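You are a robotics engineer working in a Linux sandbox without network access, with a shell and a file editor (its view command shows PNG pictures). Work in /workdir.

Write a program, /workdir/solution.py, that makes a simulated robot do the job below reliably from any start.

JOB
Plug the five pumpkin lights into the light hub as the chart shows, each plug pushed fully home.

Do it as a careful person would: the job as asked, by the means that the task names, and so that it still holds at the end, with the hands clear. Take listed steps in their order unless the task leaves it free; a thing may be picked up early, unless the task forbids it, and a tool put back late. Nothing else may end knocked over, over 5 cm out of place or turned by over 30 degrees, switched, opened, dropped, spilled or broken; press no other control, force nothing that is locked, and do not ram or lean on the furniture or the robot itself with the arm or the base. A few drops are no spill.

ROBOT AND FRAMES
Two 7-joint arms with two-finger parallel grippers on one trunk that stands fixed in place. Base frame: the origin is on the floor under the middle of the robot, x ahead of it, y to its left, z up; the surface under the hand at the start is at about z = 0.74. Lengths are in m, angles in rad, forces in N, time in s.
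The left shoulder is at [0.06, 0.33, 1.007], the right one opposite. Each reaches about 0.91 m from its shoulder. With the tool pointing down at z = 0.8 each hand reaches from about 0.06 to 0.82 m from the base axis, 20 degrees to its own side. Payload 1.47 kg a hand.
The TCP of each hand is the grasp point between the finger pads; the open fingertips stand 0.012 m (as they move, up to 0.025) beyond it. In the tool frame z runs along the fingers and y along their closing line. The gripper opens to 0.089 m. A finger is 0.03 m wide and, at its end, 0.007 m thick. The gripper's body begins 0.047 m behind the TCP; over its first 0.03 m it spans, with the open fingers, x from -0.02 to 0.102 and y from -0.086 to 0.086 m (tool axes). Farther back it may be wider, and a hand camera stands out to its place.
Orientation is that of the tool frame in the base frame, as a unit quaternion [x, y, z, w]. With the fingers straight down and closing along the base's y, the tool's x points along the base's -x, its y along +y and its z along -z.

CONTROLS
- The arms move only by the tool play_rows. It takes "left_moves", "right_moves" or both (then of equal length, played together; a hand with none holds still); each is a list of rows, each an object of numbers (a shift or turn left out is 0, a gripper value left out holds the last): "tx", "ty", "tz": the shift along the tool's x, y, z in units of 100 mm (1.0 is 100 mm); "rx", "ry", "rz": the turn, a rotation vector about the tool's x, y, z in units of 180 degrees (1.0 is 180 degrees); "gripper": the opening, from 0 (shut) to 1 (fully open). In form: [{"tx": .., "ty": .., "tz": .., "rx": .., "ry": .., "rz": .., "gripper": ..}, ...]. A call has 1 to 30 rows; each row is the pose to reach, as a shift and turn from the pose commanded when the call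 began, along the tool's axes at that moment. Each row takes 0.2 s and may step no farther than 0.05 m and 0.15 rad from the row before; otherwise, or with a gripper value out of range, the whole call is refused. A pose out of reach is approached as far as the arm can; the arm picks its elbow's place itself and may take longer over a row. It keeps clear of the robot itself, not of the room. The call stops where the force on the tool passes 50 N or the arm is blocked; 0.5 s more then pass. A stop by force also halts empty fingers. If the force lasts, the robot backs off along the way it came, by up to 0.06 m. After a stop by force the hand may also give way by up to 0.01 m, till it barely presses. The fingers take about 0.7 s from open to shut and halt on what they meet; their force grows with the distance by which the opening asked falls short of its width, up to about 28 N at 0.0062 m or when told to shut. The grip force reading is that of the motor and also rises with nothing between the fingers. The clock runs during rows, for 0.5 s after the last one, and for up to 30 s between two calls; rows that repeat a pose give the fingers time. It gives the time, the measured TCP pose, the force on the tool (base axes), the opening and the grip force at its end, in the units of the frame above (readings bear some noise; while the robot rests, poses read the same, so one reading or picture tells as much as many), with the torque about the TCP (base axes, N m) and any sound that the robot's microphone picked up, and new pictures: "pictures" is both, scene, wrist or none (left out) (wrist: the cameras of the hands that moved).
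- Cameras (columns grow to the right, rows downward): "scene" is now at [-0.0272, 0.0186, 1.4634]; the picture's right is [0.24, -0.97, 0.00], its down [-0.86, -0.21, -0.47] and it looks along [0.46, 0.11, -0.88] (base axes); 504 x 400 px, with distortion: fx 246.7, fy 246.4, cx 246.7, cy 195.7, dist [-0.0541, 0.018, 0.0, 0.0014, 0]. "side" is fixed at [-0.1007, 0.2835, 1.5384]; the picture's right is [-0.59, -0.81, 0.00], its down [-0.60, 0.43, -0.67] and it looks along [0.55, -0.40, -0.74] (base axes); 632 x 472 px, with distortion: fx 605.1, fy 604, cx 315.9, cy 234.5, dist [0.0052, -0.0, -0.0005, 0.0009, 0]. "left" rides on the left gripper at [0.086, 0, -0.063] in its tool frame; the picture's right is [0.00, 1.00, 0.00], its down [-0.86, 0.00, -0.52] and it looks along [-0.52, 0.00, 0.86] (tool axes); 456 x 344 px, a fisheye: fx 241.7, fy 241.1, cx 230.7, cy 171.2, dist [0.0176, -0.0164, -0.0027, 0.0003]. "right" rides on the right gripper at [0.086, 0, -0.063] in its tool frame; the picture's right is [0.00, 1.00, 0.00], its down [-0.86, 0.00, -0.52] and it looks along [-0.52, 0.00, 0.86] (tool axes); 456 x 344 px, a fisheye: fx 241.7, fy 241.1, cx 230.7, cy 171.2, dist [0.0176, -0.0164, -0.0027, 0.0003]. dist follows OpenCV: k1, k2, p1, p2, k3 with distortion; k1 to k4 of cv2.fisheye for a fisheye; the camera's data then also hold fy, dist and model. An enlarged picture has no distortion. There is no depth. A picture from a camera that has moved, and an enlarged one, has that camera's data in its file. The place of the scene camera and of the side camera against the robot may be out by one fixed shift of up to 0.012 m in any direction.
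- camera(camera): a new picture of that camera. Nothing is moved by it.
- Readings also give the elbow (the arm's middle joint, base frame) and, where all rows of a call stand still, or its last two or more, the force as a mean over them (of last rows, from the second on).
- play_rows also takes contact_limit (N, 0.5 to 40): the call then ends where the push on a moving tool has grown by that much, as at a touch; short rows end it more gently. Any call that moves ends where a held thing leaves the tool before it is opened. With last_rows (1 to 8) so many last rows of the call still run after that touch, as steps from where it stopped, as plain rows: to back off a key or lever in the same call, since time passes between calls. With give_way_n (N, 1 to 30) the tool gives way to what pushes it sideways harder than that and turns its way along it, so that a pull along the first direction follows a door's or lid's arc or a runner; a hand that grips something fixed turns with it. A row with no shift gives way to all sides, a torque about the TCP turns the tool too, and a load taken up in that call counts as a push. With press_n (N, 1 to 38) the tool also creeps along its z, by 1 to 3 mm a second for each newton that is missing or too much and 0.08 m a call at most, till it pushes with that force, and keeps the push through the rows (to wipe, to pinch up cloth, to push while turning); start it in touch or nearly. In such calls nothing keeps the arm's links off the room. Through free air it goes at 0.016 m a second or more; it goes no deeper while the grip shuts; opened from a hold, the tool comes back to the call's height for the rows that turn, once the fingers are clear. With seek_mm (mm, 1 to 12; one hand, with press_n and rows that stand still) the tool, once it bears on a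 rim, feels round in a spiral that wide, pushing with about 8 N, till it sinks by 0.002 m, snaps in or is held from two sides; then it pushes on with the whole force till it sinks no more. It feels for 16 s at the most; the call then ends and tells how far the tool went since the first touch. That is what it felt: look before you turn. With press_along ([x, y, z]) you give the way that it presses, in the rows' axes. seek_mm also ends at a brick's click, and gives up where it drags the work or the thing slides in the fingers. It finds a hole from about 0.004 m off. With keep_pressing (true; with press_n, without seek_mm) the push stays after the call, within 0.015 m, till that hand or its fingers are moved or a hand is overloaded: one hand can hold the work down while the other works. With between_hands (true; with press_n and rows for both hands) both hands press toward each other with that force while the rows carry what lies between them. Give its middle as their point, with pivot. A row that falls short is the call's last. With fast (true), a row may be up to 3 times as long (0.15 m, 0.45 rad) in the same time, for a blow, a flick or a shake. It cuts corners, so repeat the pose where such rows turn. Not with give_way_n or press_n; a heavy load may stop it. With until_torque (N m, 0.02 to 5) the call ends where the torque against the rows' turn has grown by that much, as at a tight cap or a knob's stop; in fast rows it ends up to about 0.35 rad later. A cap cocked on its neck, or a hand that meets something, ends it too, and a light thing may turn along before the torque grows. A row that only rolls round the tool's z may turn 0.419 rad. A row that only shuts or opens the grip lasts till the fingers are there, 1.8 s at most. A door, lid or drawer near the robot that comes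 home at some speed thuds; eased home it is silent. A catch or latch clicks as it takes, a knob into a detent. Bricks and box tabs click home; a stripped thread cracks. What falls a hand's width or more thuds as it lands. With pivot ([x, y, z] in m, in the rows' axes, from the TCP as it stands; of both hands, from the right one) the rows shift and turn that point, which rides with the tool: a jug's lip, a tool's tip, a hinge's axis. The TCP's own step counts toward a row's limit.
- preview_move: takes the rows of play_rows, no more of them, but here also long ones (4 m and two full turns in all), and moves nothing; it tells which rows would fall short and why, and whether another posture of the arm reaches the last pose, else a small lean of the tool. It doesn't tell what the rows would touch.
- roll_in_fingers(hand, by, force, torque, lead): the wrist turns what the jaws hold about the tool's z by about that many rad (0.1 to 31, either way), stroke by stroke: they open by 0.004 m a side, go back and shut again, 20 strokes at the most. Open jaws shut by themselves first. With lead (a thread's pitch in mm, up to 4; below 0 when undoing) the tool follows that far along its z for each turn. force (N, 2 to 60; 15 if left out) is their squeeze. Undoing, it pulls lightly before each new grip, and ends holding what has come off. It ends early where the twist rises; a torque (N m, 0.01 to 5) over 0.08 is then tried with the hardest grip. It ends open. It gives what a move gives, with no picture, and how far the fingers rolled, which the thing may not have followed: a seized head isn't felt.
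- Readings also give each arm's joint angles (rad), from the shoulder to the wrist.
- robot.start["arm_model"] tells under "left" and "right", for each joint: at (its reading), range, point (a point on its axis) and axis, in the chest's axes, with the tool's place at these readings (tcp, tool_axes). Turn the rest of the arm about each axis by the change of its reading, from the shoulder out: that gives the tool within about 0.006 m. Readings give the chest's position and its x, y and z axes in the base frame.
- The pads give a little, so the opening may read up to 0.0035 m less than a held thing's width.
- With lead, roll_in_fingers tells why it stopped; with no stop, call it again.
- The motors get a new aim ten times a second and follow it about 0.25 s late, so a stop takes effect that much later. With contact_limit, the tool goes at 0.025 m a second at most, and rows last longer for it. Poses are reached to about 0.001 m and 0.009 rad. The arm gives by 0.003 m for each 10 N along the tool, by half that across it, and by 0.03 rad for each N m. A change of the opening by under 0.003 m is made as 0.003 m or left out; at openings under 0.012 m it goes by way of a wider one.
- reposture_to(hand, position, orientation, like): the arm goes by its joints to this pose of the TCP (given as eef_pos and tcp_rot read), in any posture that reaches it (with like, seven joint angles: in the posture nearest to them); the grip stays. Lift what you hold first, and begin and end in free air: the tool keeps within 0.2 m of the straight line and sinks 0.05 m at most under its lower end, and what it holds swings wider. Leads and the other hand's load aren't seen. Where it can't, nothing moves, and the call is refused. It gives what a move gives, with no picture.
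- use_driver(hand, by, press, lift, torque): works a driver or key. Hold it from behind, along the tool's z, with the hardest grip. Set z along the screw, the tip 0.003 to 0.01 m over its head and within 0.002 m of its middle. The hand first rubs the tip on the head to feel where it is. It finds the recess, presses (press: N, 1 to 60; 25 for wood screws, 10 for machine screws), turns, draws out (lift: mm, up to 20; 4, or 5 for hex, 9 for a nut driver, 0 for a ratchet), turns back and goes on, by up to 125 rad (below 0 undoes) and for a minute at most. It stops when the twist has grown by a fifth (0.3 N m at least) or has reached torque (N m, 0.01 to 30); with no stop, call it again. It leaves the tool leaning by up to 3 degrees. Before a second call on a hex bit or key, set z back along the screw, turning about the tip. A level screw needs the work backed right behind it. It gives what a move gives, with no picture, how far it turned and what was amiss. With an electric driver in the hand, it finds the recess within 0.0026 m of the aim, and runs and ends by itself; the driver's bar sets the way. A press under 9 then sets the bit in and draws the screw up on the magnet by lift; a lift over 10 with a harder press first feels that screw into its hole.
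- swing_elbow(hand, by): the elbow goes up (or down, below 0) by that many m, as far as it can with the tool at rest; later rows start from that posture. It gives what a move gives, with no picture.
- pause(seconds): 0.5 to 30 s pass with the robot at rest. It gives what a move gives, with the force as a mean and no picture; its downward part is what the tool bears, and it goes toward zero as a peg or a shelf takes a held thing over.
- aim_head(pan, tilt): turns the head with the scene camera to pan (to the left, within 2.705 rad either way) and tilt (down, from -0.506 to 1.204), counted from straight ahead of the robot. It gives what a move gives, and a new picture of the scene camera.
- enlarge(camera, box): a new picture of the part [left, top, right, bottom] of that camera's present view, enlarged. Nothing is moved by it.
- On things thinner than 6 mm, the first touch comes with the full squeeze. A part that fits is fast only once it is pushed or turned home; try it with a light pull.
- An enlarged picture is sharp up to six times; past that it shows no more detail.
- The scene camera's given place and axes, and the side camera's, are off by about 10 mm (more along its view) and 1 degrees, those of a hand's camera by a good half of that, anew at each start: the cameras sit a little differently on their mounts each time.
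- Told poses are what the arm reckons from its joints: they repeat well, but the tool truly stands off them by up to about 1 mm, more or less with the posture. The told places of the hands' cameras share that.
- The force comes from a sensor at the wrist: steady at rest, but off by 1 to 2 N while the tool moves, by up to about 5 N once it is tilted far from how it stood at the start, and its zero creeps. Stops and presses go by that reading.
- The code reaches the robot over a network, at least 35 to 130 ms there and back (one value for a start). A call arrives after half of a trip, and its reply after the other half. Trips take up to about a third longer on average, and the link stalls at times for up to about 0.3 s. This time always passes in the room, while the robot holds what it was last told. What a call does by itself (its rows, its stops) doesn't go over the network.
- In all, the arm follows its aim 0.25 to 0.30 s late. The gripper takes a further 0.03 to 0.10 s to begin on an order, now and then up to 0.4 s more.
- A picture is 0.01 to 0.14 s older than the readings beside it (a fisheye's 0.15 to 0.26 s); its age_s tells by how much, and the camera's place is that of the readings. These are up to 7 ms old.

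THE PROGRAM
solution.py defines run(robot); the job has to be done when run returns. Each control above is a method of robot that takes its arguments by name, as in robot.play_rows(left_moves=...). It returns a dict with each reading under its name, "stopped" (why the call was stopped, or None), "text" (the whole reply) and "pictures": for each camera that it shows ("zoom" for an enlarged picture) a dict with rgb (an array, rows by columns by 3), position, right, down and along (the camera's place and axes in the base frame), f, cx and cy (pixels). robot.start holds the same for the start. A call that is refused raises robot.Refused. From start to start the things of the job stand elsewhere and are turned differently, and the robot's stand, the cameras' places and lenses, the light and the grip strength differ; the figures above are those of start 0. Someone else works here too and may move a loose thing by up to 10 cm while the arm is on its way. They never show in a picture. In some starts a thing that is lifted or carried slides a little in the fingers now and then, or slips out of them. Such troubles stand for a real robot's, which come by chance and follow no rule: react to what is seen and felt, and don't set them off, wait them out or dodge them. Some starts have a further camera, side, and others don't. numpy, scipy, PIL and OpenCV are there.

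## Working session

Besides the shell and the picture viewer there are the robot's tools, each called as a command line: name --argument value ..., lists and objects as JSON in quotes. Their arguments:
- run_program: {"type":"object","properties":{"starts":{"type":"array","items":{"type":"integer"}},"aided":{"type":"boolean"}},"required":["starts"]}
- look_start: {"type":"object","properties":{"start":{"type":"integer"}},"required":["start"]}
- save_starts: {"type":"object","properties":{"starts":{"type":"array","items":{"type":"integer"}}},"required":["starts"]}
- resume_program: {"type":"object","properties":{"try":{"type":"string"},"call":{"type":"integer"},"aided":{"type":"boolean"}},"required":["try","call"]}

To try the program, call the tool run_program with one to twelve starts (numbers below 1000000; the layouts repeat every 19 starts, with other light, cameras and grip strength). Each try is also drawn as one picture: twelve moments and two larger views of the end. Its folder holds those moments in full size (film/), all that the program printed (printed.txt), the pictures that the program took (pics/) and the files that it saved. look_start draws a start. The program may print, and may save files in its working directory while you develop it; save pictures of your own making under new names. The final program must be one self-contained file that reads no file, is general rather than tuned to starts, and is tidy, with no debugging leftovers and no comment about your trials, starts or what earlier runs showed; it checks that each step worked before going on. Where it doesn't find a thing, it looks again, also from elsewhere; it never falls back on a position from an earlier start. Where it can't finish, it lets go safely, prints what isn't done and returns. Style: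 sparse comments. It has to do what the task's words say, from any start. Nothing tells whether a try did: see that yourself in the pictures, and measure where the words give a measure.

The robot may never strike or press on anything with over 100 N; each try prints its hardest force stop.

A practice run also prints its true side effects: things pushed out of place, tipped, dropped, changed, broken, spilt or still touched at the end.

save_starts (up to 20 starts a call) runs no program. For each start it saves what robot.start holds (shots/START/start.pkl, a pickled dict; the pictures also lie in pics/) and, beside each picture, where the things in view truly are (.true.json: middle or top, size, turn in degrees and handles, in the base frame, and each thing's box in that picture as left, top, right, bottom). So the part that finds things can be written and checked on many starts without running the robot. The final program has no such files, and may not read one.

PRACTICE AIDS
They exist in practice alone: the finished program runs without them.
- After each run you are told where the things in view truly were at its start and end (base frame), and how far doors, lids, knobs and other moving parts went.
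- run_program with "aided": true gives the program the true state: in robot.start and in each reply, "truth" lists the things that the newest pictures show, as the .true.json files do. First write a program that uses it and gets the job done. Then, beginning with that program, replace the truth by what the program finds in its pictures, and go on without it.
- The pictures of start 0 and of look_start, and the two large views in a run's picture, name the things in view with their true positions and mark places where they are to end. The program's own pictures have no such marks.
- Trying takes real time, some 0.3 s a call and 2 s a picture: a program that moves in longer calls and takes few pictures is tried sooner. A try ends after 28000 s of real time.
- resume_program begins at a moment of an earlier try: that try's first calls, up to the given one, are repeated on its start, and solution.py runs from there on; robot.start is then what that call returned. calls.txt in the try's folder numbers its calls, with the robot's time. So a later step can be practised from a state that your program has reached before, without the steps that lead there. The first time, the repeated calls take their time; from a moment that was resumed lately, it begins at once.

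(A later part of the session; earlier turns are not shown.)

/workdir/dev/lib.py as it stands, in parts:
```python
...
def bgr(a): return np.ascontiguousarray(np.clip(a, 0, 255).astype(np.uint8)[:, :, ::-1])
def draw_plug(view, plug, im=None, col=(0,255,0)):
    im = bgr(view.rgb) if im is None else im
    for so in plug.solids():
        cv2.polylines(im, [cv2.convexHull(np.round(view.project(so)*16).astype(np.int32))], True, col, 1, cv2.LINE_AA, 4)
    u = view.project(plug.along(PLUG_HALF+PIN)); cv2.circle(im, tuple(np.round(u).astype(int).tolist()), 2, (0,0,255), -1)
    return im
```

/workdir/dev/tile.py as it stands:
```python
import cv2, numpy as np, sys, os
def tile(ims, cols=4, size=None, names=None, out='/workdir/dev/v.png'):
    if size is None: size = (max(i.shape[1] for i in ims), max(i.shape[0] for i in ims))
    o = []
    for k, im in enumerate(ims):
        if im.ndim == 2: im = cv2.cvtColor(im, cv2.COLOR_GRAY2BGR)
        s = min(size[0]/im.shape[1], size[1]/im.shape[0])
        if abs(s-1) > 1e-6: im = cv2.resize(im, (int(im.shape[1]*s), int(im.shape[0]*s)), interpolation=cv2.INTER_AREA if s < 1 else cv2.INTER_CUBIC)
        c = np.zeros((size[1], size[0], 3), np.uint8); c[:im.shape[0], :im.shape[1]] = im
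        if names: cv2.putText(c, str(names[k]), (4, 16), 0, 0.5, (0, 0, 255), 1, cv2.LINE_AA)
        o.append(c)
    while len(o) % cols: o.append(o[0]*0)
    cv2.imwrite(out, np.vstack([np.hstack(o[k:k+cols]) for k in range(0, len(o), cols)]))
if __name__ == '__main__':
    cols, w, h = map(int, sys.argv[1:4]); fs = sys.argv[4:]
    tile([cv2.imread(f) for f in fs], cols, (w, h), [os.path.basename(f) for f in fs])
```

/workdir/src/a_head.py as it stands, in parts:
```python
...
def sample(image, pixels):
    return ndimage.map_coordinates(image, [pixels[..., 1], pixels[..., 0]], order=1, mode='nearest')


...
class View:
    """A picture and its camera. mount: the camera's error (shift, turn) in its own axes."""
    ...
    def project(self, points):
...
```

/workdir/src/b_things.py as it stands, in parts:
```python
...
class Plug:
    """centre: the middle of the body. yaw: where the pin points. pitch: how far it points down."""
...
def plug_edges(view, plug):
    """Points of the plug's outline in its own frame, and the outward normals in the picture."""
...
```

```bash
cd /workdir; cat src/b_things.py; cat dev/base.py dev/lib.py dev/t2.py dev/t4.py; cat solution.py | tail -60
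```

```text
# ---------------------------------------------------------------- pumpkins, plugs and leads

def pumpkin_solid(centre, table):
    return np.array([at_height(centre, table + 0.029 + 0.029 * np.sin(b)) + heading(a) * PUMPKIN_RADIUS * np.cos(b)**0.55
                     for a in np.linspace(0, 2 * np.pi, 16, endpoint=False) for b in np.linspace(-1.4, 1.4, 7)]
                    + [at_height(centre, table + 0.074)])


def find_pumpkins(views, hub):
    """{colour: centre} of the pumpkins that show."""
    plan = Plan(views, hub.table + 0.029, hub.centre - [0.34, 0.58, 0], hub.centre + [0.2, 0.58, 0], 0.002)
    masks = colour_masks(plan.rgb, hub.white(views))
    free = plan.seen & ~plan.outline([hub.solid()], 0.003)
    reach = np.hypot(*np.mgrid[-30:31, -30:31]) * plan.step
    inner, ring = reach < 0.034, (reach > 0.046) & (reach < 0.058)
    found = {}
    for colour in COLOURS:
        mask = (masks[colour] & free).astype(np.uint8)
        mask = cv2.morphologyEx(mask, cv2.MORPH_CLOSE, disc(4)).astype(np.float32)
        score = cv2.filter2D(mask, -1, inner / inner.sum() - 1.2 * ring / ring.sum())
        v, u = np.unravel_index(score.argmax(), score.shape)
        if score[v, u] < 0.45:
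            continue
        centre = plan.place([u, v])
        shape = plan.outline([pumpkin_solid(centre, hub.table)[:-1]]).astype(np.float32)
        shape = cv2.getRectSubPix(shape, (71, 71), (float(u), float(v)))
        fit = cv2.filter2D(mask, -1, shape - 0.5 * cv2.dilate(shape, disc(3)) * (1 - shape))
        fit[score < 0.6 * score[v, u]] = 0
        v, u = np.nonzero(fit > 0.99 * fit.max())
        found[colour] = plan.place([u.mean(), v.mean()])
        free &= ~plan.outline([pumpkin_solid(found[colour], hub.table)])
    return found


class Plug:
    """centre: the middle of the body. yaw: where the pin points. pitch: how far it points down."""

    ROUND = np.array([(np.cos(a), np.sin(a)) for a in np.linspace(0, 2 * np.pi, 16, endpoint=False)])
    CORNER = 0.0022
    BALL = np.array([(np.sin(b), np.cos(b) * np.cos(a), np.cos(b) * np.sin(a))
                     for a in np.linspace(0, 2 * np.pi, 16, endpoint=False) for b in np.linspace(-1.57, 1.57, 9)])
    BODY = (np.array(list(itertools.product((-1, 1), repeat=3)))[:, None]
            * (np.array([PLUG_HALF, PLUG_SIDE, PLUG_SIDE]) - CORNER) + BALL * CORNER).reshape(-1, 3)
    TAIL = np.vstack([np.c_[np.full(16, -PLUG_HALF), ROUND * 0.0045],
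                      np.c_[np.full(16, -PLUG_HALF - RELIEF), ROUND * 0.003]])

    def __init__(self, centre, yaw, pitch=0.0, roll=0.0):
        self.centre, self.yaw, self.pitch, self.roll = np.array(centre, float), yaw, pitch, roll
        self.axes = Rotation.from_euler('ZYX', [yaw, pitch, roll]).as_matrix()

    def along(self, distance):
        return self.centre + self.axes[:, 0] * distance

    def solids(self):
        return [self.centre + part @ self.axes.T for part in (self.BODY, self.TAIL)]


def find_plugs(plan, hidden):
    """(score, plug) of what looks like a plug lying on the table, the likeliest first."""
    dark = np.where(hidden, 0, np.clip((plan.darkness(0.05) - 0.33) / 0.22, 0, 1)).astype(np.float32)
    core = cv2.erode(dark, disc(0.004 / plan.step))
    core *= cv2.erode(plan.seen.astype(np.uint8), disc(0.026 / plan.step), borderValue=0)
    bulk = cv2.GaussianBlur(core, (0, 0), 0.004 / plan.step) - cv2.GaussianBlur(dark, (0, 0), 0.016 / plan.step)
    spots = np.argwhere((bulk == cv2.dilate(bulk, disc(0.006 / plan.step))) & (bulk > 0.1))
    half, slack = int(0.04 / plan.step), int(0.01 / plan.step)
    found = []
    for v, u in sorted(spots, key=lambda spot: -bulk[tuple(spot)])[:16]:
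        patch = cv2.getRectSubPix(dark, (2 * (half + slack) + 1,) * 2, (float(u), float(v)))
        best = (-1, None)
        for yaw in np.radians(np.arange(-180, 180, 4)):
            body, tail = parts = np.zeros((2, 2 * half + 1, 2 * half + 1), np.uint8)
            for part, solid in zip(parts, Plug(plan.place([u, v]), yaw).solids()):
                corners = np.round((plan.pixel(solid) - [u - half, v - half]) * 16).astype(np.int32)
                cv2.fillConvexPoly(part, cv2.convexHull(corners), 1, shift=4)
            shape = body | tail
            rim = cv2.dilate(shape, disc(0.004 / plan.step)) - shape
            kernel = (shape + 2.0 * (tail > body)) / (shape.sum() + 2.0 * (tail > body).sum()) - rim / rim.sum()
            _, score, _, (du, dv) = cv2.minMaxLoc(cv2.matchTemplate(patch, kernel.astype(np.float32), cv2.TM_CCORR))
            if score > best[0]:
                best = (score, Plug(plan.place([u + du - slack, v + dv - slack]), yaw))
        found.append(best)
    kept = []
    for score, plug in sorted(found, key=lambda entry: -entry[0]):
        if score > 0.55 and all(apart(plug.centre, other.centre) > 0.013 for _, other in kept):
            kept.append((score, plug))
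    return kept


def spaced(points, gap):
    """Indices of points, the first ones preferred, that keep this gap from each other."""
    tree, taken, kept = cKDTree(points), np.zeros(len(points), bool), []
    for index, point in enumerate(points):
        if not taken[index]:
            kept.append(index)
            taken[tree.query_ball_point(point, gap)] = True
    return kept


def trace_leads(plan, hidden, plugs, pumpkins):
    """{(plug index, colour): (strain, path)}: the smoothest dark line from each plug to each pumpkin."""
    dark = np.where(hidden, 0, np.clip((plan.darkness(0.025) - 0.22) / 0.26, 0, 1)).astype(np.float32)
    ridge = cv2.GaussianBlur(dark, (0, 0), 0.0015 / plan.step)
    pixels = np.argwhere(ridge > 0.4)
    pixels = pixels[np.argsort(-ridge[tuple(pixels.T)])][:, ::-1]
    covered = np.argwhere(hidden[::6, ::6])[:, ::-1] * 6
    nodes = plan.place(np.vstack([pixels[spaced(pixels, 0.003 / plan.step)], covered]))[:, :2]
    toll = np.where(hidden, 600, 4000 * np.clip(0.8 - dark, 0, 1)) + 20

    pairs = cKDTree(nodes).query_pairs(0.017, output_type='ndarray')
    pairs = pairs[np.linalg.norm(nodes[pairs[:, 0]] - nodes[pairs[:, 1]], axis=1) > 0.008]
    start, end = np.vstack([pairs, pairs[:, ::-1]]).T
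    span = nodes[end] - nodes[start]
    length, way = np.linalg.norm(span, axis=1), np.arctan2(span[:, 1], span[:, 0])
    along = nodes[start, None] + span[:, None] * np.linspace(0.05, 0.95, 10)[:, None]
    fare = length * sample(toll, ((plan.high - along) / plan.step)[..., ::-1]).mean(1)

    count = len(start)
    links = (csr_matrix((np.ones(count), (np.arange(count), end)), (count, len(nodes)))
             @ csr_matrix((np.ones(count), (start, np.arange(count))), (len(nodes), count))).tocoo()
    bend = wrap(way[links.col] - way[links.row])
    rows, columns, bend = (values[np.abs(bend) < 0.9] for values in (links.row, links.col, bend))
    rows, columns = [rows], [columns]
    costs = [2 * bend**2 / (length[rows[0]] + length[columns[0]]) + fare[columns[0]]]
    tails = [plan.place(plan.pixel(plug.along(-PLUG_HALF - RELIEF - 0.003)))[:2] for plug in plugs]
    for index, (plug, tail) in enumerate(zip(plugs, tails)):
        offset = (nodes[start] - tail) @ plug.axes[:2, :2]
        near = np.nonzero((offset[:, 0] < 0.001) & (offset[:, 0] > -0.012) & (np.abs(offset[:, 1]) < 0.006))[0]
        rows.append(np.full(len(near), count + index))
        columns.append(near)
        costs.append(wrap(way[near] - plug.yaw - np.pi)**2 / 0.015 + (offset[near, 1] / 0.001)**2 + fare[near])
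    graph = csr_matrix((np.concatenate(costs), (np.concatenate(rows), np.concatenate(columns))),
                       (count + len(plugs),) * 2)
    strain, before = dijkstra(graph, indices=count + np.arange(len(plugs)), return_predecessors=True)

    leads = {}
    for colour, centre in pumpkins.items():
        inward = centre[:2] - nodes[end]
        gap = np.linalg.norm(inward, axis=1)
        aim = wrap(np.arctan2(inward[:, 1], inward[:, 0]) - way)
        arrival = np.where(gap < PUMPKIN_RADIUS + 0.022, aim**2 / 0.005, np.inf)
        for index, tail in enumerate(tails):
            total = strain[index, :count] + arrival
            step = int(total.argmin())
            if np.isfinite(total[step]):
                cost, path = total[step], [centre[:2] - inward[step] / gap[step] * PUMPKIN_RADIUS, nodes[end[step]]]
                while step < count:
                    path.append(nodes[start[step]])
                    step = before[index, step]
                leads[index, colour] = (float(cost), np.array(path + [tail])[::-1])
    return leads


def path_length(path):
    return float(np.linalg.norm(np.diff(path, axis=0), axis=1).sum())


def pairings(leads, plugs, pumpkins):
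    """(doubt, {colour: plug index}), the best first: smooth leads of the right lengths that seldom cross."""
    ranked = []
    for order in itertools.permutations(range(len(plugs)), len(pumpkins)):
        pairs = list(zip(order, pumpkins))
        if all(pair in leads for pair in pairs):
            wrong = np.array([path_length(leads[index, colour][1]) - LEAD_LENGTH[colour] for index, colour in pairs])
            ends = [sorted((plugs[index].centre[1], pumpkins[colour][1])) for index, colour in pairs]
            crossings = sum(a[0] < b[0] < a[1] < b[1] for a, b in itertools.permutations(ends, 2))
            doubt = (sum(leads[pair][0] for pair in pairs) / 4 + 6 * np.log1p((wrong / 0.014)**2).sum() + 4 * crossings)
            ranked.append((doubt, dict(zip(pumpkins, order))))
    return sorted(ranked, key=lambda entry: entry[0])


def blackness(view, white):
    """0 to 1: how far each pixel looks like black plastic rather than wood, shadowed wood or the hub."""
    red, _, blue = cv2.split(cv2.GaussianBlur((view.rgb / white).astype(np.float32), (0, 0), 1.0))
    warmth = (red - blue) / (red + blue + 0.04)
    return np.clip(np.minimum(1 - warmth / 0.22, (0.62 - red) / 0.3), 0, 1)


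def plug_edges(view, plug):
    """Points of the plug's outline in its own frame, and the outward normals in the picture."""
    hulls = []
    for part, solid in zip((Plug.BODY, Plug.TAIL), plug.solids()):
        pixels = view.project(solid).astype(np.float32)
        corners = cv2.convexHull(pixels, returnPoints=False)[:, 0]
        hulls.append((part[corners], pixels[corners]))
    gap = 0.001 * view.scale(plug.centre)
    points, normals = [], []
    for (part, pixels), (_, other) in zip(hulls, hulls[::-1]):
        part, pixels = np.vstack([part, part[:1]]), np.vstack([pixels, pixels[:1]])
        run = np.r_[0, np.cumsum(np.linalg.norm(np.diff(pixels, axis=0), axis=1))]
        for where in np.arange(0, run[-1], gap):
            k = np.searchsorted(run, where, 'right') - 1
            share = (where - run[k]) / (run[k + 1] - run[k])
            point, pixel = (a[k] + share * (a[k + 1] - a[k]) for a in (part, pixels))
            side = (pixels[k + 1] - pixels[k]) / (run[k + 1] - run[k])
            if (cv2.pointPolygonTest(other, tuple(map(float, pixel)), True) < -0.5 * gap
                    and point[0] > 0.0005 - PLUG_HALF - RELIEF):
                points.append(point)
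                normals.append([side[1], -side[0]])
    return np.array(points), np.array(normals)


def fit_plug(views, blacks, make, spread, reaches=(0.004, 0.003, 0.002, 0.001, 0.001)):
    """Fit make(x) to the outlines seen; spread: how far each x may stray. Gives (x, share of outline found)."""
    x, share = np.zeros(len(spread)), 0.0
    for reach in reaches:
        plug, marks, total = make(x), [], 0
        for view, black in zip(views, blacks):
            points, normals = plug_edges(view, plug)
            scale = view.scale(plug.centre)
            steps = np.arange(-reach * scale - 2, reach * scale + 2.1, 0.5)
            pixels = view.project(plug.centre + points @ plug.axes.T)
            profile = sample(black, pixels[:, None] + normals[:, None] * steps[:, None])
            fall = profile[:, :-8] - profile[:, 8:]
            weight = np.clip(fall - 0.7 * fall.max(1, keepdims=True), 0, None) + 1e-9
            offset = weight @ steps[4:-4] / weight.sum(1)
            good = (fall.max(1) > 0.25) & view.sees(plug.centre + points @ plug.axes.T, 6)
            marks.append((view, points[good], normals[good], (pixels + normals * offset[:, None])[good], scale))
            total += len(points)

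        def misses(trial):
            moved = make(trial)
            return np.concatenate([((view.project(moved.centre + points @ moved.axes.T) - target) * normals).sum(1)
                                   / scale / 0.0003 for view, points, normals, target, scale in marks])

        x = least_squares(lambda trial: np.r_[misses(trial), trial / spread], x, x_scale=spread,
                          loss='cauchy', f_scale=reach / 0.001).x
        share = float((np.abs(misses(x)) < 2).sum() / total)
    return x, share
import pickle
import numpy as np, cv2
from scipy.spatial.transform import Rotation as Rot

DOWN = np.diag([-1.0, 1.0, -1.0])
def down(yaw=0.0, pitch=0.0):
    return Rot.from_euler('z', yaw).as_matrix() @ Rot.from_euler('y', pitch).as_matrix() @ DOWN

class Bot:
    def __init__(s, robot):
        s.r = robot; s.last = robot.start; s.n = 0
    def pose(s, h):
        return np.array(s.last[h+'_eef_pos']), Rot.from_quat(s.last[h+'_tcp_rot']).as_matrix()
    def rows(s, h, p, R, grip=None, step=0.04, turn=0.12, n=None):
        p0, R0 = s.pose(h)
        d = R0.T @ (np.array(p) - p0); w = Rot.from_matrix(R0.T @ R).as_rotvec()
        n = n or int(max(1, np.ceil(np.linalg.norm(d)/step), np.ceil(np.linalg.norm(w)/turn)))
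        out = []
        for i in range(1, n+1):
            t = d*i/n*10; r = w*i/n/np.pi
            row = dict(tx=t[0], ty=t[1], tz=t[2], rx=r[0], ry=r[1], rz=r[2])
            if grip is not None: row['gripper'] = grip/0.089
            out.append({k: float(v) for k, v in row.items()})
        return out
    def move(s, h, p, R=None, grip=None, step=0.04, hold=1, **kw):
        if R is None: R = s.pose(h)[1]
        rows = s.rows(h, p, R, grip, step)
        rows += [rows[-1]]*hold
        s.last = s.r.play_rows(**{h+'_moves': rows}, **kw)
        print('move', h, np.round(p,4), '->', s.last[h+'_eef_pos'], s.last[h+'_tcp_rot'], 'F', s.last[h+'_ft_force'], 'w', s.last[h+'_width'], s.last[h+'_grip_force'], 't', s.last['time_s'], s.last['stopped'])
        return s.last
    def save(s, name, rep):
        pickle.dump(rep, open(name+'.pkl', 'wb'))
        return rep

def project(pic, P):
    P = np.atleast_2d(P)
    A = np.array([pic['right'], pic['down'], pic['along']])
    c = (P - pic['position']) @ A.T
    f, fy = pic['f'], pic.get('fy', pic['f'])
    if pic.get('model') == 'fisheye':
        k = pic['dist']; r = np.hypot(c[:,0], c[:,1]) + 1e-12; t = np.arctan2(r, c[:,2])
        d = t*(1+k[0]*t**2+k[1]*t**4+k[2]*t**6+k[3]*t**8)
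        x, y = c[:,0]/r*d, c[:,1]/r*d
    else:
        x, y = c[:,0]/c[:,2], c[:,1]/c[:,2]
        if 'dist' in pic:
            k1,k2,p1,p2,k3 = pic['dist']; r2 = x*x+y*y; g = 1+k1*r2+k2*r2**2+k3*r2**3
            x, y = x*g+2*p1*x*y+p2*(r2+2*x*x), y*g+p1*(r2+2*y*y)+2*p2*x*y
    return np.stack([f*x+pic['cx'], fy*y+pic['cy']], 1)

def box_for(pic, P, pad=0):
    uv = project(pic, P); h, w = pic['rgb'].shape[:2]
    lo = np.maximum(uv.min(0)-pad, 0); hi = np.minimum(uv.max(0)+pad, [w, h])
    return [int(lo[0]), int(lo[1]), int(hi[0]), int(hi[1])]
import sys, pickle, json, glob, time
sys.path.insert(0, '/workdir/dev')
from tile import tile
for _f in sorted(glob.glob('/workdir/src/[a-y]_*.py')):
    exec(compile(open(_f).read(), _f, 'exec'))
def survey(i): return pickle.load(open(f'/workdir/data/s{i}.pkl', 'rb'))
def truth(i):
    T = {}
    for c in ('scene', 'left', 'right', 'side'):
        for t in json.load(open(f'/workdir/shots/{i}/pics/000_{c}.true.json'))['things']: T[t['name']] = t
    return T
def bgr(a): return np.ascontiguousarray(np.clip(a, 0, 255).astype(np.uint8)[:, :, ::-1])
def draw_plug(view, plug, im=None, col=(0,255,0)):
    im = bgr(view.rgb) if im is None else im
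    for so in plug.solids():
        cv2.polylines(im, [cv2.convexHull(np.round(view.project(so)*16).astype(np.int32))], True, col, 1, cv2.LINE_AA, 4)
    u = view.project(plug.along(PLUG_HALF+PIN)); cv2.circle(im, tuple(np.round(u).astype(int).tolist()), 2, (0,0,255), -1)
    return im
from lib import *
ims=[]
for i in (range(19) if len(sys.argv)<2 else map(int,sys.argv[1:])):
    s=survey(i); V=[View(z) for z in s['zoom']]; T=truth(i)
    t=time.time(); hub=find_hub(V); P=find_pumpkins(V,hub); t1=time.time()-t
    lo,hi=hub.centre-[0.42,0.56,0],hub.centre+[0.15,0.56,0]
    plan=Plan(V,hub.table+PLUG_SIDE,lo,hi)
    sol=[pumpkin_solid(c,hub.table) for c in P.values()]
    hid=plan.outline(sol+[hub.solid()],0.002)|(hub.local(plan.points)[...,0]>0.09)
    F=find_plugs(plan,hid); t2=time.time()-t
    plugs=[p for _,p in F[:5]]
    tp={c:np.array(T[c+' pumpkin plug']['centre']) for c in COLOURS}
    off=np.mean([p.centre for p in plugs],0)-np.mean(list(tp.values()),0)
    names=[min(COLOURS,key=lambda c:apart(tp[c]+off,p.centre)) for p in plugs]
    plan=Plan(V,hub.table+0.003,lo,hi)
    L=trace_leads(plan,plan.outline(sol+[p.solids()[0] for p in plugs],0.001),plugs,P); t3=time.time()-t
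    print(i,'sc',[round(f[0],2) for f in F],'perr',max(apart(tp[n]+off,p.centre) for n,p in zip(names,plugs)).__round__(4),'yaw',[int(np.degrees(p.yaw)-90-T[n+' pumpkin plug']['yaw']) for n,p in zip(names,plugs)],'pump',len(P),max(apart(np.array(T[c+' pumpkin light']['centre'])+off,P[c]) for c in P if c+' pumpkin light' in T).__round__(3))
    res=[(a,all(names[k]==c for c,k in m.items())) for a,m in pairings(L,plugs,P)]
    print('   ',[(int(a),b) for a,b in res[:3]],' '.join(f"{c[:2]} {L[names.index(c),c][0]:.0f} {path_length(L[names.index(c),c][1]):.3f}" for c in COLOURS if (names.index(c),c) in L))
from lib import *
mount=np.r_[np.array([6.66,1.0,-5.4])/1000,np.radians([-0.56,0.03,0.21])]
L=lambda f: View(pickle.load(open(f,'rb'))['pictures']['zoom'],mount)
V=[L('runs/002_start0/c.pkl'),L('runs/002_start0/f.pkl'),L('runs/004_start0/a.pkl'),L('runs/003_start0/v4z.pkl')]
white=np.array([215,200,180.])
B=[blackness(v,white) for v in V]
make=lambda x: Plug(np.array([0.455,0.026,0.7475])+x[:3],x[3],x[4],x[5])
ims=[]
for v,b in zip(V,B):
    x,sh=fit_plug([v],[b],make,np.array([0.01,0.01,0.003,0.2,0.01,0.01])); print(np.round(x[:3]*1000,2),np.degrees(x[3:]).round(1),round(sh,2))
    ims.append(draw_plug(v,make(x)))
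t=time.time();x,sh=fit_plug(V,B,make,np.array([0.01,0.01,0.003,0.2,0.1,0.1])); print(np.round(x[:3]*1000,2),np.degrees(x[3:]).round(1),round(sh,2),time.time()-t)
tile(ims[:3]+[(b*255).astype(np.uint8) for b in B[:3]],3,(456,456))
        p0, R0 = s.pose(h)
        d = R0.T @ (np.array(p) - p0); w = Rot.from_matrix(R0.T @ R).as_rotvec()
        n = n or int(max(1, np.ceil(np.linalg.norm(d)/step), np.ceil(np.linalg.norm(w)/turn)))
        out = []
        for i in range(1, n+1):
            t = d*i/n*10; r = w*i/n/np.pi
            row = dict(tx=t[0], ty=t[1], tz=t[2], rx=r[0], ry=r[1], rz=r[2])
            if grip is not None: row['gripper'] = grip/0.089
            out.append({k: float(v) for k, v in row.items()})
        return out
    def move(s, h, p, R=None, grip=None, step=0.04, hold=1, **kw):
        if R is None: R = s.pose(h)[1]
        rows = s.rows(h, p, R, grip, step)
        rows += [rows[-1]]*hold
        s.last = s.r.play_rows(**{h+'_moves': rows}, **kw)
        print('move', h, np.round(p,4), '->', s.last[h+'_eef_pos'], s.last[h+'_tcp_rot'], 'F', s.last[h+'_ft_force'], 'w', s.last[h+'_width'], s.last[h+'_grip_force'], 't', s.last['time_s'], s.last['stopped'])
        return s.last
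    def save(s, name, rep):
        pickle.dump(rep, open(name+'.pkl', 'wb'))
        return rep

def project(pic, P):
    P = np.atleast_2d(P)
    A = np.array([pic['right'], pic['down'], pic['along']])
    c = (P - pic['position']) @ A.T
    f, fy = pic['f'], pic.get('fy', pic['f'])
    if pic.get('model') == 'fisheye':
        k = pic['dist']; r = np.hypot(c[:,0], c[:,1]) + 1e-12; t = np.arctan2(r, c[:,2])
        d = t*(1+k[0]*t**2+k[1]*t**4+k[2]*t**6+k[3]*t**8)
        x, y = c[:,0]/r*d, c[:,1]/r*d
    else:
        x, y = c[:,0]/c[:,2], c[:,1]/c[:,2]
        if 'dist' in pic:
            k1,k2,p1,p2,k3 = pic['dist']; r2 = x*x+y*y; g = 1+k1*r2+k2*r2**2+k3*r2**3
            x, y = x*g+2*p1*x*y+p2*(r2+2*x*x), y*g+p1*(r2+2*y*y)+2*p2*x*y
    return np.stack([f*x+pic['cx'], fy*y+pic['cy']], 1)

def box_for(pic, P, pad=0):
    uv = project(pic, P); h, w = pic['rgb'].shape[:2]
    lo = np.maximum(uv.min(0)-pad, 0); hi = np.minimum(uv.max(0)+pad, [w, h])
    return [int(lo[0]), int(lo[1]), int(hi[0]), int(hi[1])]

def run(robot):
    b = Bot(robot)
    L = b.rows('left', [0.30, 0.52, 1.08], down(), n=14); R = b.rows('right', [0.30, -0.52, 1.08], down(), n=14)
    b.last = robot.play_rows(left_moves=L, right_moves=R)
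    print(b.last['stopped'])
    r = robot.aim_head(pan=0.0, tilt=0.92)
    pic = r['pictures']['scene']
    out = {'scene': pic, 'truth': {t['name']: t for t in r['truth']}, 'zoom': []}
    P = [[x, y, 0.74] for x in (0.24, 0.8) for y in (-0.52, 0, 0.5)]
    l, t, rr, bb = box_for(pic, P)
    print(l, t, rr, bb)
    for v in range(t-10, bb-10, 66):
        for u in range(l, rr-10, 86):
            z = robot.enlarge(camera='scene', box=[min(u,408), v, min(u,408)+96, v+76])
            out['zoom'].append(z['pictures']['zoom'])
    P = [[x, y, zz] for x, zz in ((0.6, 0.76), (1.0, 1.0)) for y in (-0.42, 0.32)]
    out['chart'] = robot.enlarge(camera='scene', box=box_for(pic, P))['pictures']['zoom']
    b.save('survey', out)
```

```bash
cd /workdir; cat > dev/t5.py <<'E'
from lib import *
mount=np.r_[np.array([6.66,1.0,-5.4])/1000,np.radians([-0.56,0.03,0.21])]
import os
for d in ('002','003','004'): print(d, sorted(os.listdir(f'runs/{d}_start0')))
L=lambda f: View(pickle.load(open(f,'rb'))['pictures']['zoom'],mount)
V=[L('runs/002_start0/c.pkl'),L('runs/002_start0/f.pkl'),L('runs/004_start0/a.pkl'),L('runs/003_start0/v4z.pkl')]
for v in V: print(v.origin, v.focal)
tile([bgr(v.rgb) for v in V],2,(456,456))
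E
cd dev; python3 t5.py 2>&1 || (cd ..; PYTHONPATH=dev python3 dev/t5.py)
```

```text
Traceback (most recent call last):
  File "/workdir/dev/t5.py", line 4, in <module>
    for d in ('002','003','004'): print(d, sorted(os.listdir(f'runs/{d}_start0')))
                                                  ~~~~~~~~~~^^^^^^^^^^^^^^^^^^^^
FileNotFoundError: [Errno 2] No such file or directory: 'runs/002_start0'Traceback (most recent call last):
  File "/workdir/dev/t5.py", line 1, in <module>
    from lib import *
  File "/workdir/dev/lib.py", line 3, in <module>
    from tile import tile
  File "/workdir/dev/tile.py", line 1, in <module>
    import cv2, numpy as np, sys, os
ModuleNotFoundError: No module named 'cv2'
```

View /workdir/dev/v.png

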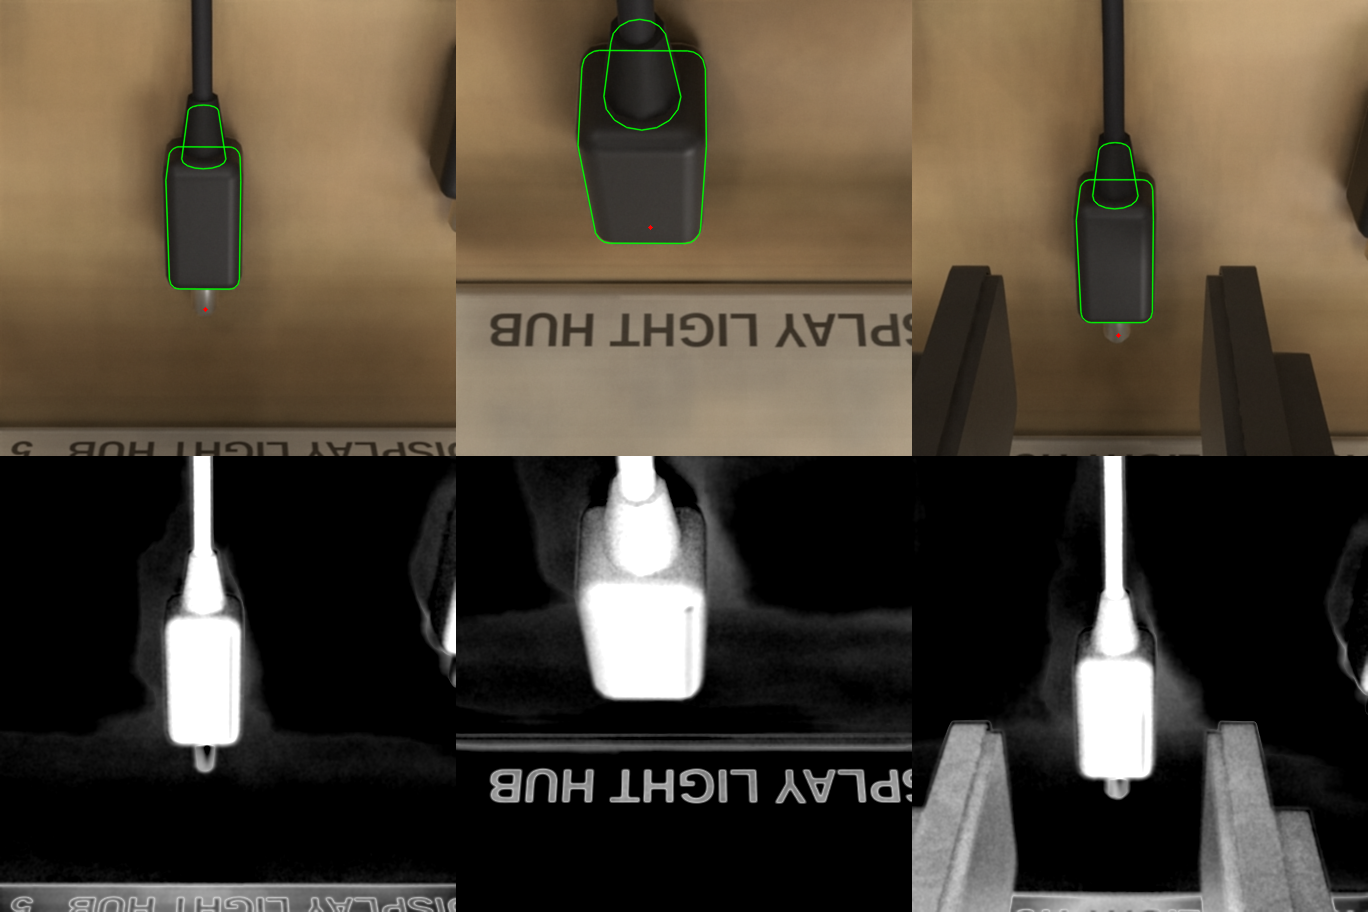

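View /workdir/start0/pics/000_side.png

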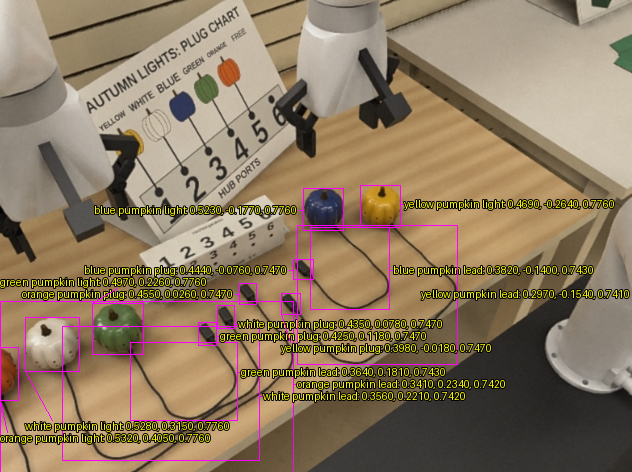

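```bash
cd /workdir; python3 dev/t5.py; cat dev/tile.py; nproc; python3 -c "
import pickle;s=pickle.load(open('shots/0/start.pkl','rb'));print(s.keys());print(s['text'][:1500]); print(s['arm_model'])"
```

```text
002 ['a.pkl', 'b.pkl', 'c.pkl', 'calls.txt', 'd.pkl', 'e.pkl', 'f.pkl', 'film', 'film.png', 'g.pkl', 'h.pkl', 'i.pkl', 'pics', 'printed.txt', 'solution.py']
003 ['calls.txt', 'chart.pkl', 'film', 'film.png', 'l.pkl', 'pics', 'printed.txt', 's.pkl', 'solution.py', 'v0f.pkl', 'v0z.pkl', 'v10f.pkl', 'v10z.pkl', 'v11f.pkl', 'v11z.pkl', 'v12f.pkl', 'v12z.pkl', 'v13f.pkl', 'v13z.pkl', 'v1f.pkl', 'v1z.pkl', 'v2f.pkl', 'v2z.pkl', 'v3f.pkl', 'v3z.pkl', 'v4f.pkl', 'v4z.pkl', 'v5f.pkl', 'v5z.pkl', 'v6f.pkl', 'v6z.pkl', 'v7f.pkl', 'v7z.pkl', 'v8f.pkl', 'v8z.pkl', 'v9f.pkl', 'v9z.pkl']
004 ['a.pkl', 'af.pkl', 'b.pkl', 'bf.pkl', 'c.pkl', 'calls.txt', 'cf.pkl', 'd.pkl', 'df.pkl', 'e.pkl', 'ef.pkl', 'f.pkl', 'ff.pkl', 'film', 'film.png', 'g.pkl', 'gf.pkl', 'h.pkl', 'hf.pkl', 'i.pkl', 'if.pkl', 'pics', 'printed.txt', 'solution.py']
[0.37215574 0.0330481  0.89915126] [887.8 887.8]
[0.35849833 0.03285254 0.8060618 ] [887.8 887.8]
[0.36286823 0.03295902 0.8687412 ] [794.9 794.9]
[0.4015672  0.03286172 0.94793852] [366.5 366.5]
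import cv2, numpy as np, sys, os
def tile(ims, cols=4, size=None, names=None, out='/workdir/dev/v.png'):
    if size is None: size = (max(i.shape[1] for i in ims), max(i.shape[0] for i in ims))
    o = []
    for k, im in enumerate(ims):
        if im.ndim == 2: im = cv2.cvtColor(im, cv2.COLOR_GRAY2BGR)
        s = min(size[0]/im.shape[1], size[1]/im.shape[0])
        if abs(s-1) > 1e-6: im = cv2.resize(im, (int(im.shape[1]*s), int(im.shape[0]*s)), interpolation=cv2.INTER_AREA if s < 1 else cv2.INTER_CUBIC)
        c = np.zeros((size[1], size[0], 3), np.uint8); c[:im.shape[0], :im.shape[1]] = im
        if names: cv2.putText(c, str(names[k]), (4, 16), 0, 0.5, (0, 0, 255), 1, cv2.LINE_AA)
        o.append(c)
    while len(o) % cols: o.append(o[0]*0)
    cv2.imwrite(out, np.vstack([np.hstack(o[k:k+cols]) for k in range(0, len(o), cols)]))
if __name__ == '__main__':
    cols, w, h = map(int, sys.argv[1:4]); fs = sys.argv[4:]
    tile([cv2.imread(f) for f in fs], cols, (w, h), [os.path.basename(f) for f in fs])
2
dict_keys(['stopped', 'text', 'time_s', 'left_eef_pos', 'left_tcp_rot', 'left_ft_force', 'left_ft_torque', 'left_width', 'left_grip_force', 'left_joint angles', 'left_elbow', 'right_eef_pos', 'right_tcp_rot', 'right_ft_force', 'right_ft_torque', 'right_width', 'right_grip_force', 'right_joint angles', 'right_elbow', 'chest position', 'chest axes', 'head pan, tilt', 'pictures', 'arm_model'])
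time_s: 0.0
left_eef_pos: [0.396, 0.2386, 1.0863]
left_tcp_rot: [0.001, 1.0, 0.0, 0.0]
left_ft_force: [0.0, 0.0, 0.0]
left_ft_torque: [0.0, 0.0, 0.0]
left_width: 0.089
left_grip_force: 0.1
left_joint angles: [1.175, -0.599, -0.653, 2.107, -0.351, 1.536, -2.52]
left_elbow: [0.0391, 0.4629, 1.2719]
right_eef_pos: [0.3812, -0.0894, 1.0695]
right_tcp_rot: [0.0, 1.0, 0.0, 0.0]
right_ft_force: [0.0, 0.0, 0.0]
right_ft_torque: [0.0, 0.0, 0.0]
right_width: 0.089
right_grip_force: 0.0
right_joint angles: [0.794, -0.265, -0.131, 2.019, -0.035, 1.386, -2.468]
right_elbow: [0.0458, -0.3541, 1.3029]
chest position: [0.0001, -0.0, 1.007]
chest axes: [[1.0, 0.0, 0.0], [0.0, 1.0, 0.0], [0.0, 0.0, 1.0]]
head pan, tilt: [0.243, 1.082]
{'left': {'at': [1.17496, -0.59935, -0.65328, 2.10591, -0.35011, 1.53537, -2.51956], 'range': [[-3.05433, 3.05433], [-2.02458, 2.05949], [-3.05433, 3.05433], [-0.05236, 3.15905], [-3.05433, 3.05433], [-1.65806, 3.10669], [-3.05433, 3.05433]], 'point': [[0.06, 0.33, 0.0], [0.06, 0.33, 0.0], [-0.0037, 0.4825, 0.2419], [0.039, 0.463, 0.2655], [0.3343, 0.283, 0.326], [0.3343, 0.283, 0.326], [0.396, 0.2385, 0.2289]], 'axis': [[0.0, 0.0, -1.0], [0.9227, 0.3855, 0.0], [0.2175, -0.5205, -0.8257], [0.5392, 0.7692, -0.3428], [-0.8107, 0.5843, 0.0358], [0.5847, 0.8113, -0.0001], [0.0003, -0.0001, 1.0]], 'slides': [False, False, False, False, False, False, False], 'tcp': [0.3959, 0.2386, 0.0791], 'tool_axes': [[-1.0, 0.0024, 0.0003], [0.0024, 1.0, 0.0001], [-0.0003, 0.0001, -1.0]]}, 'right': {'at': [0.79412, -0.26581, -0.13038, 2.01987, -0.03473, 1.38544, -2.4672], 'range': [[-3.05433, 3.05433], [-2.02458, 2.05949], [-3.05433, 3.05433], [-0.05236, 3.15905], [-3.05433, 3.05433], [-1.65806, 3.10669], [-3.05433, 3.05433]], 'point': [[0.06, -0.33, 0.0], [0.06, -0.33, 0.0],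 [0.006, -0.3849, 0.2827], [0.0461, -0.3539, 0.2964], [0.3218, -0.1368, 0.3094], [0.3218, -0.1368, 0.3094], [0.3812, -0.0893, 0.2124]], 'axis': [[0.0, 0.0, 1.0], [-0.7133, 0.7009, 0.0], [-0.1842, -0.1874, 0.9649], [-0.6193, 0.7845, 0.0342], [0.7676, 0.6139, -0.1842], [-0.6246, 0.7809, 0.0001], [0.0, 0.0001, -1.0]], 'slides': [False, False, False, False, False, False, False], 'tcp': [0.3812, -0.0893, 0.0626], 'tool_axes': [[-1.0, -0.0003, 0.0], [-0.0003, 1.0, 0.0001], [0.0, 0.0001, -1.0]]}}
```

View /workdir/dev/v.png

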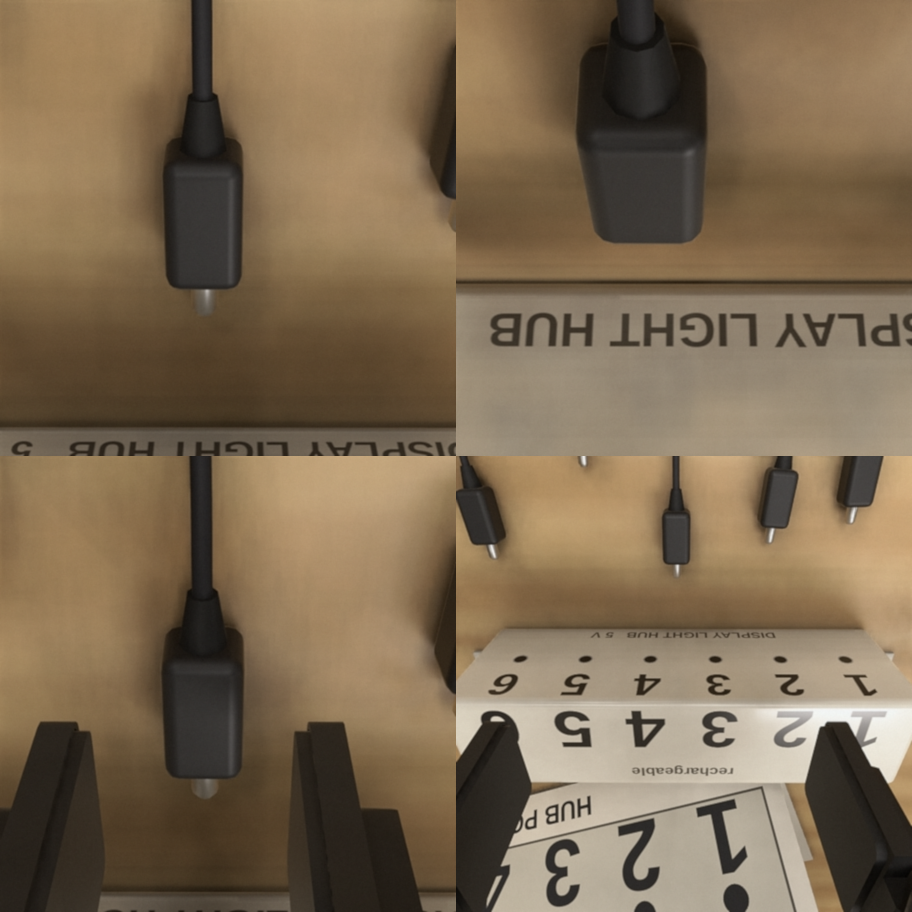

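```bash
cd /workdir; cat > dev/t6.py <<'E'
from lib import *
mount=np.r_[np.array([6.66,1.0,-5.4])/1000,np.radians([-0.56,0.03,0.21])]
L=lambda f: View(pickle.load(open(f,'rb'))['pictures']['zoom'],mount)
V=[L('runs/002_start0/c.pkl'),L('runs/002_start0/f.pkl'),L('runs/004_start0/a.pkl'),L('runs/003_start0/v4z.pkl')]
for v,c,r in ((V[0],175,(130,175)),(V[0],175,(275,300)),(V[1],135,(35,60)),(V[2],172,(160,190))):
    print([tuple(int(q) for q in v.rgb[k,c]) for k in range(r[0],r[1],2)]);print()
ims=[cv2.resize(bgr(v.rgb[a:a+228,b:b+152]*2.2),None,fx=3,fy=3,interpolation=cv2.INTER_CUBIC) for v,a,b in ((V[0],90,130),(V[1],15,110),(V[2],120,125))]
tile(ims,3)
E
python3 dev/t6.py
```

```text
[(81, 64, 42), (76, 60, 40), (72, 56, 38), (67, 53, 36), (50, 39, 26), (35, 27, 17), (34, 27, 19), (34, 26, 18), (33, 26, 18), (33, 26, 17), (36, 28, 20), (34, 27, 19), (34, 27, 20), (33, 26, 19), (32, 25, 19), (32, 27, 22), (33, 28, 24), (36, 32, 30), (43, 40, 37), (51, 48, 46), (54, 51, 49), (54, 52, 49), (55, 52, 50)]

[(42, 39, 36), (41, 38, 36), (40, 37, 35), (39, 37, 34), (37, 34, 32), (36, 32, 28), (59, 50, 39), (98, 81, 59), (102, 82, 55), (104, 83, 58), (104, 83, 56), (106, 85, 58), (104, 84, 57)]

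[(68, 53, 35), (65, 50, 33), (61, 48, 31), (58, 45, 30), (57, 45, 30), (57, 45, 30), (36, 27, 15), (29, 21, 13), (29, 22, 15), (29, 23, 16), (30, 25, 19), (30, 24, 17), (30, 25, 18)]

[(95, 75, 49), (92, 71, 48), (91, 71, 47), (88, 69, 48), (81, 63, 43), (74, 57, 39), (55, 43, 29), (31, 23, 14), (32, 24, 17), (31, 24, 17), (31, 25, 18), (29, 24, 16), (31, 25, 17), (32, 26, 18), (31, 25, 18)]
```

View /workdir/dev/v.png

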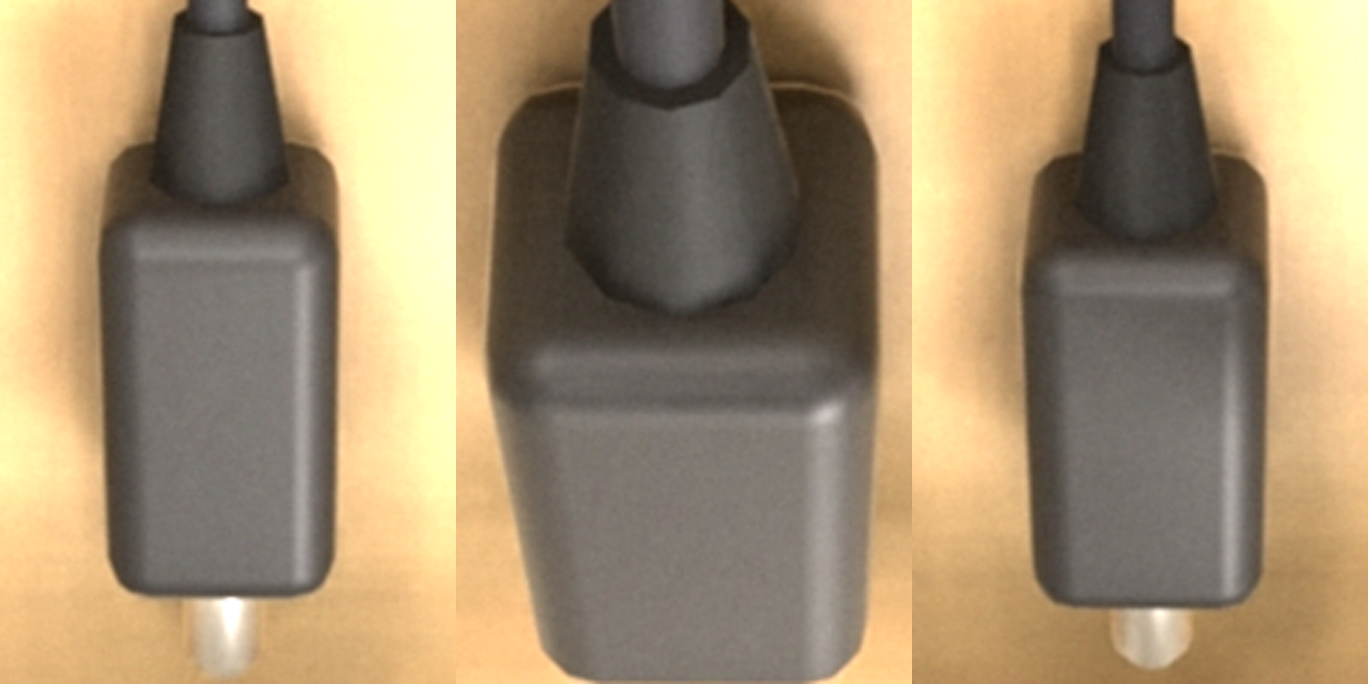

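```bash
cd /workdir; cat > dev/t7.py <<'E'
from lib import *
mount=np.r_[np.array([6.66,1.0,-5.4])/1000,np.radians([-0.56,0.03,0.21])]
L=lambda f: View(pickle.load(open(f,'rb'))['pictures']['zoom'],mount)
V=[L('runs/002_start0/c.pkl'),L('runs/002_start0/f.pkl'),L('runs/004_start0/a.pkl'),L('runs/003_start0/v4z.pkl')]
B=[-np.log(cv2.GaussianBlur(v.rgb[...,0].astype(np.float32),(0,0),0.8)+6) for v in V]
def setdims(half,side,corner,rel,r0,r1):
    global PLUG_HALF,RELIEF
    PLUG_HALF,RELIEF=half,rel
    Plug.BODY=(np.array(list(itertools.product((-1,1),repeat=3)))[:,None]*(np.array([half,side,side])-corner)+Plug.BALL*corner).reshape(-1,3)
    Plug.TAIL=np.vstack([np.c_[np.full(16,-half),Plug.ROUND*r0],np.c_[np.full(16,-half-rel),Plug.ROUND*r1]])
def score(x):
    setdims(*x[6:12]/1000)
    p=Plug(np.array([0.455,0.026,0.7475])+x[:3]/1000,*np.radians(x[3:6]))
    t=0
    for v,b in zip(V,B):
        pts,n=plug_edges(v,p); px=v.project(p.centre+pts@p.axes.T)
        t+=np.mean(np.minimum(sample(b,px-n*w)-sample(b,px+n*w),0.8))
    return -t
from scipy.optimize import minimize
x=np.array([0,0,2,0,0,0,14,7.5,2.5,10.5,4.5,3.])
for w in (6,3,1.5,1):
    r=minimize(score,x,method='Powell',options=dict(xtol=0.02,ftol=1e-4)); x=r.x; print(w,np.round(x,2),r.fun)
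setdims(*x[6:12]/1000); p=Plug(np.array([0.455,0.026,0.7475])+x[:3]/1000,*np.radians(x[3:6]))
tile([draw_plug(v,p,bgr(v.rgb*1.8)) for v in V],2)
E
sed -i 's/^from lib import \*/exec(open("dev\/lib.py").read())/' dev/t7.py; time python3 dev/t7.py
```

```text
6 [ 0.56  2.21  1.68  0.35  0.86  2.25 13.73  7.54  2.61 10.59  4.48  3.03] -2.9214084
3 [ 1.74  2.    1.07 -0.39 -0.19 -0.14 13.56  7.35  2.19  9.06  4.63  2.96] -2.815109
1.5 [ 1.63  1.97  1.11 -0.44 -0.08 -0.42 13.52  7.33  2.2   9.06  4.63  2.97] -2.086582
1 [ 1.48  2.    1.27 -0.67 -0.14 -0.5  13.55  7.26  2.33  9.2   4.58  2.89] -1.5160383
real	0m23.929s
user	0m23.953s
sys	0m0.092s
```

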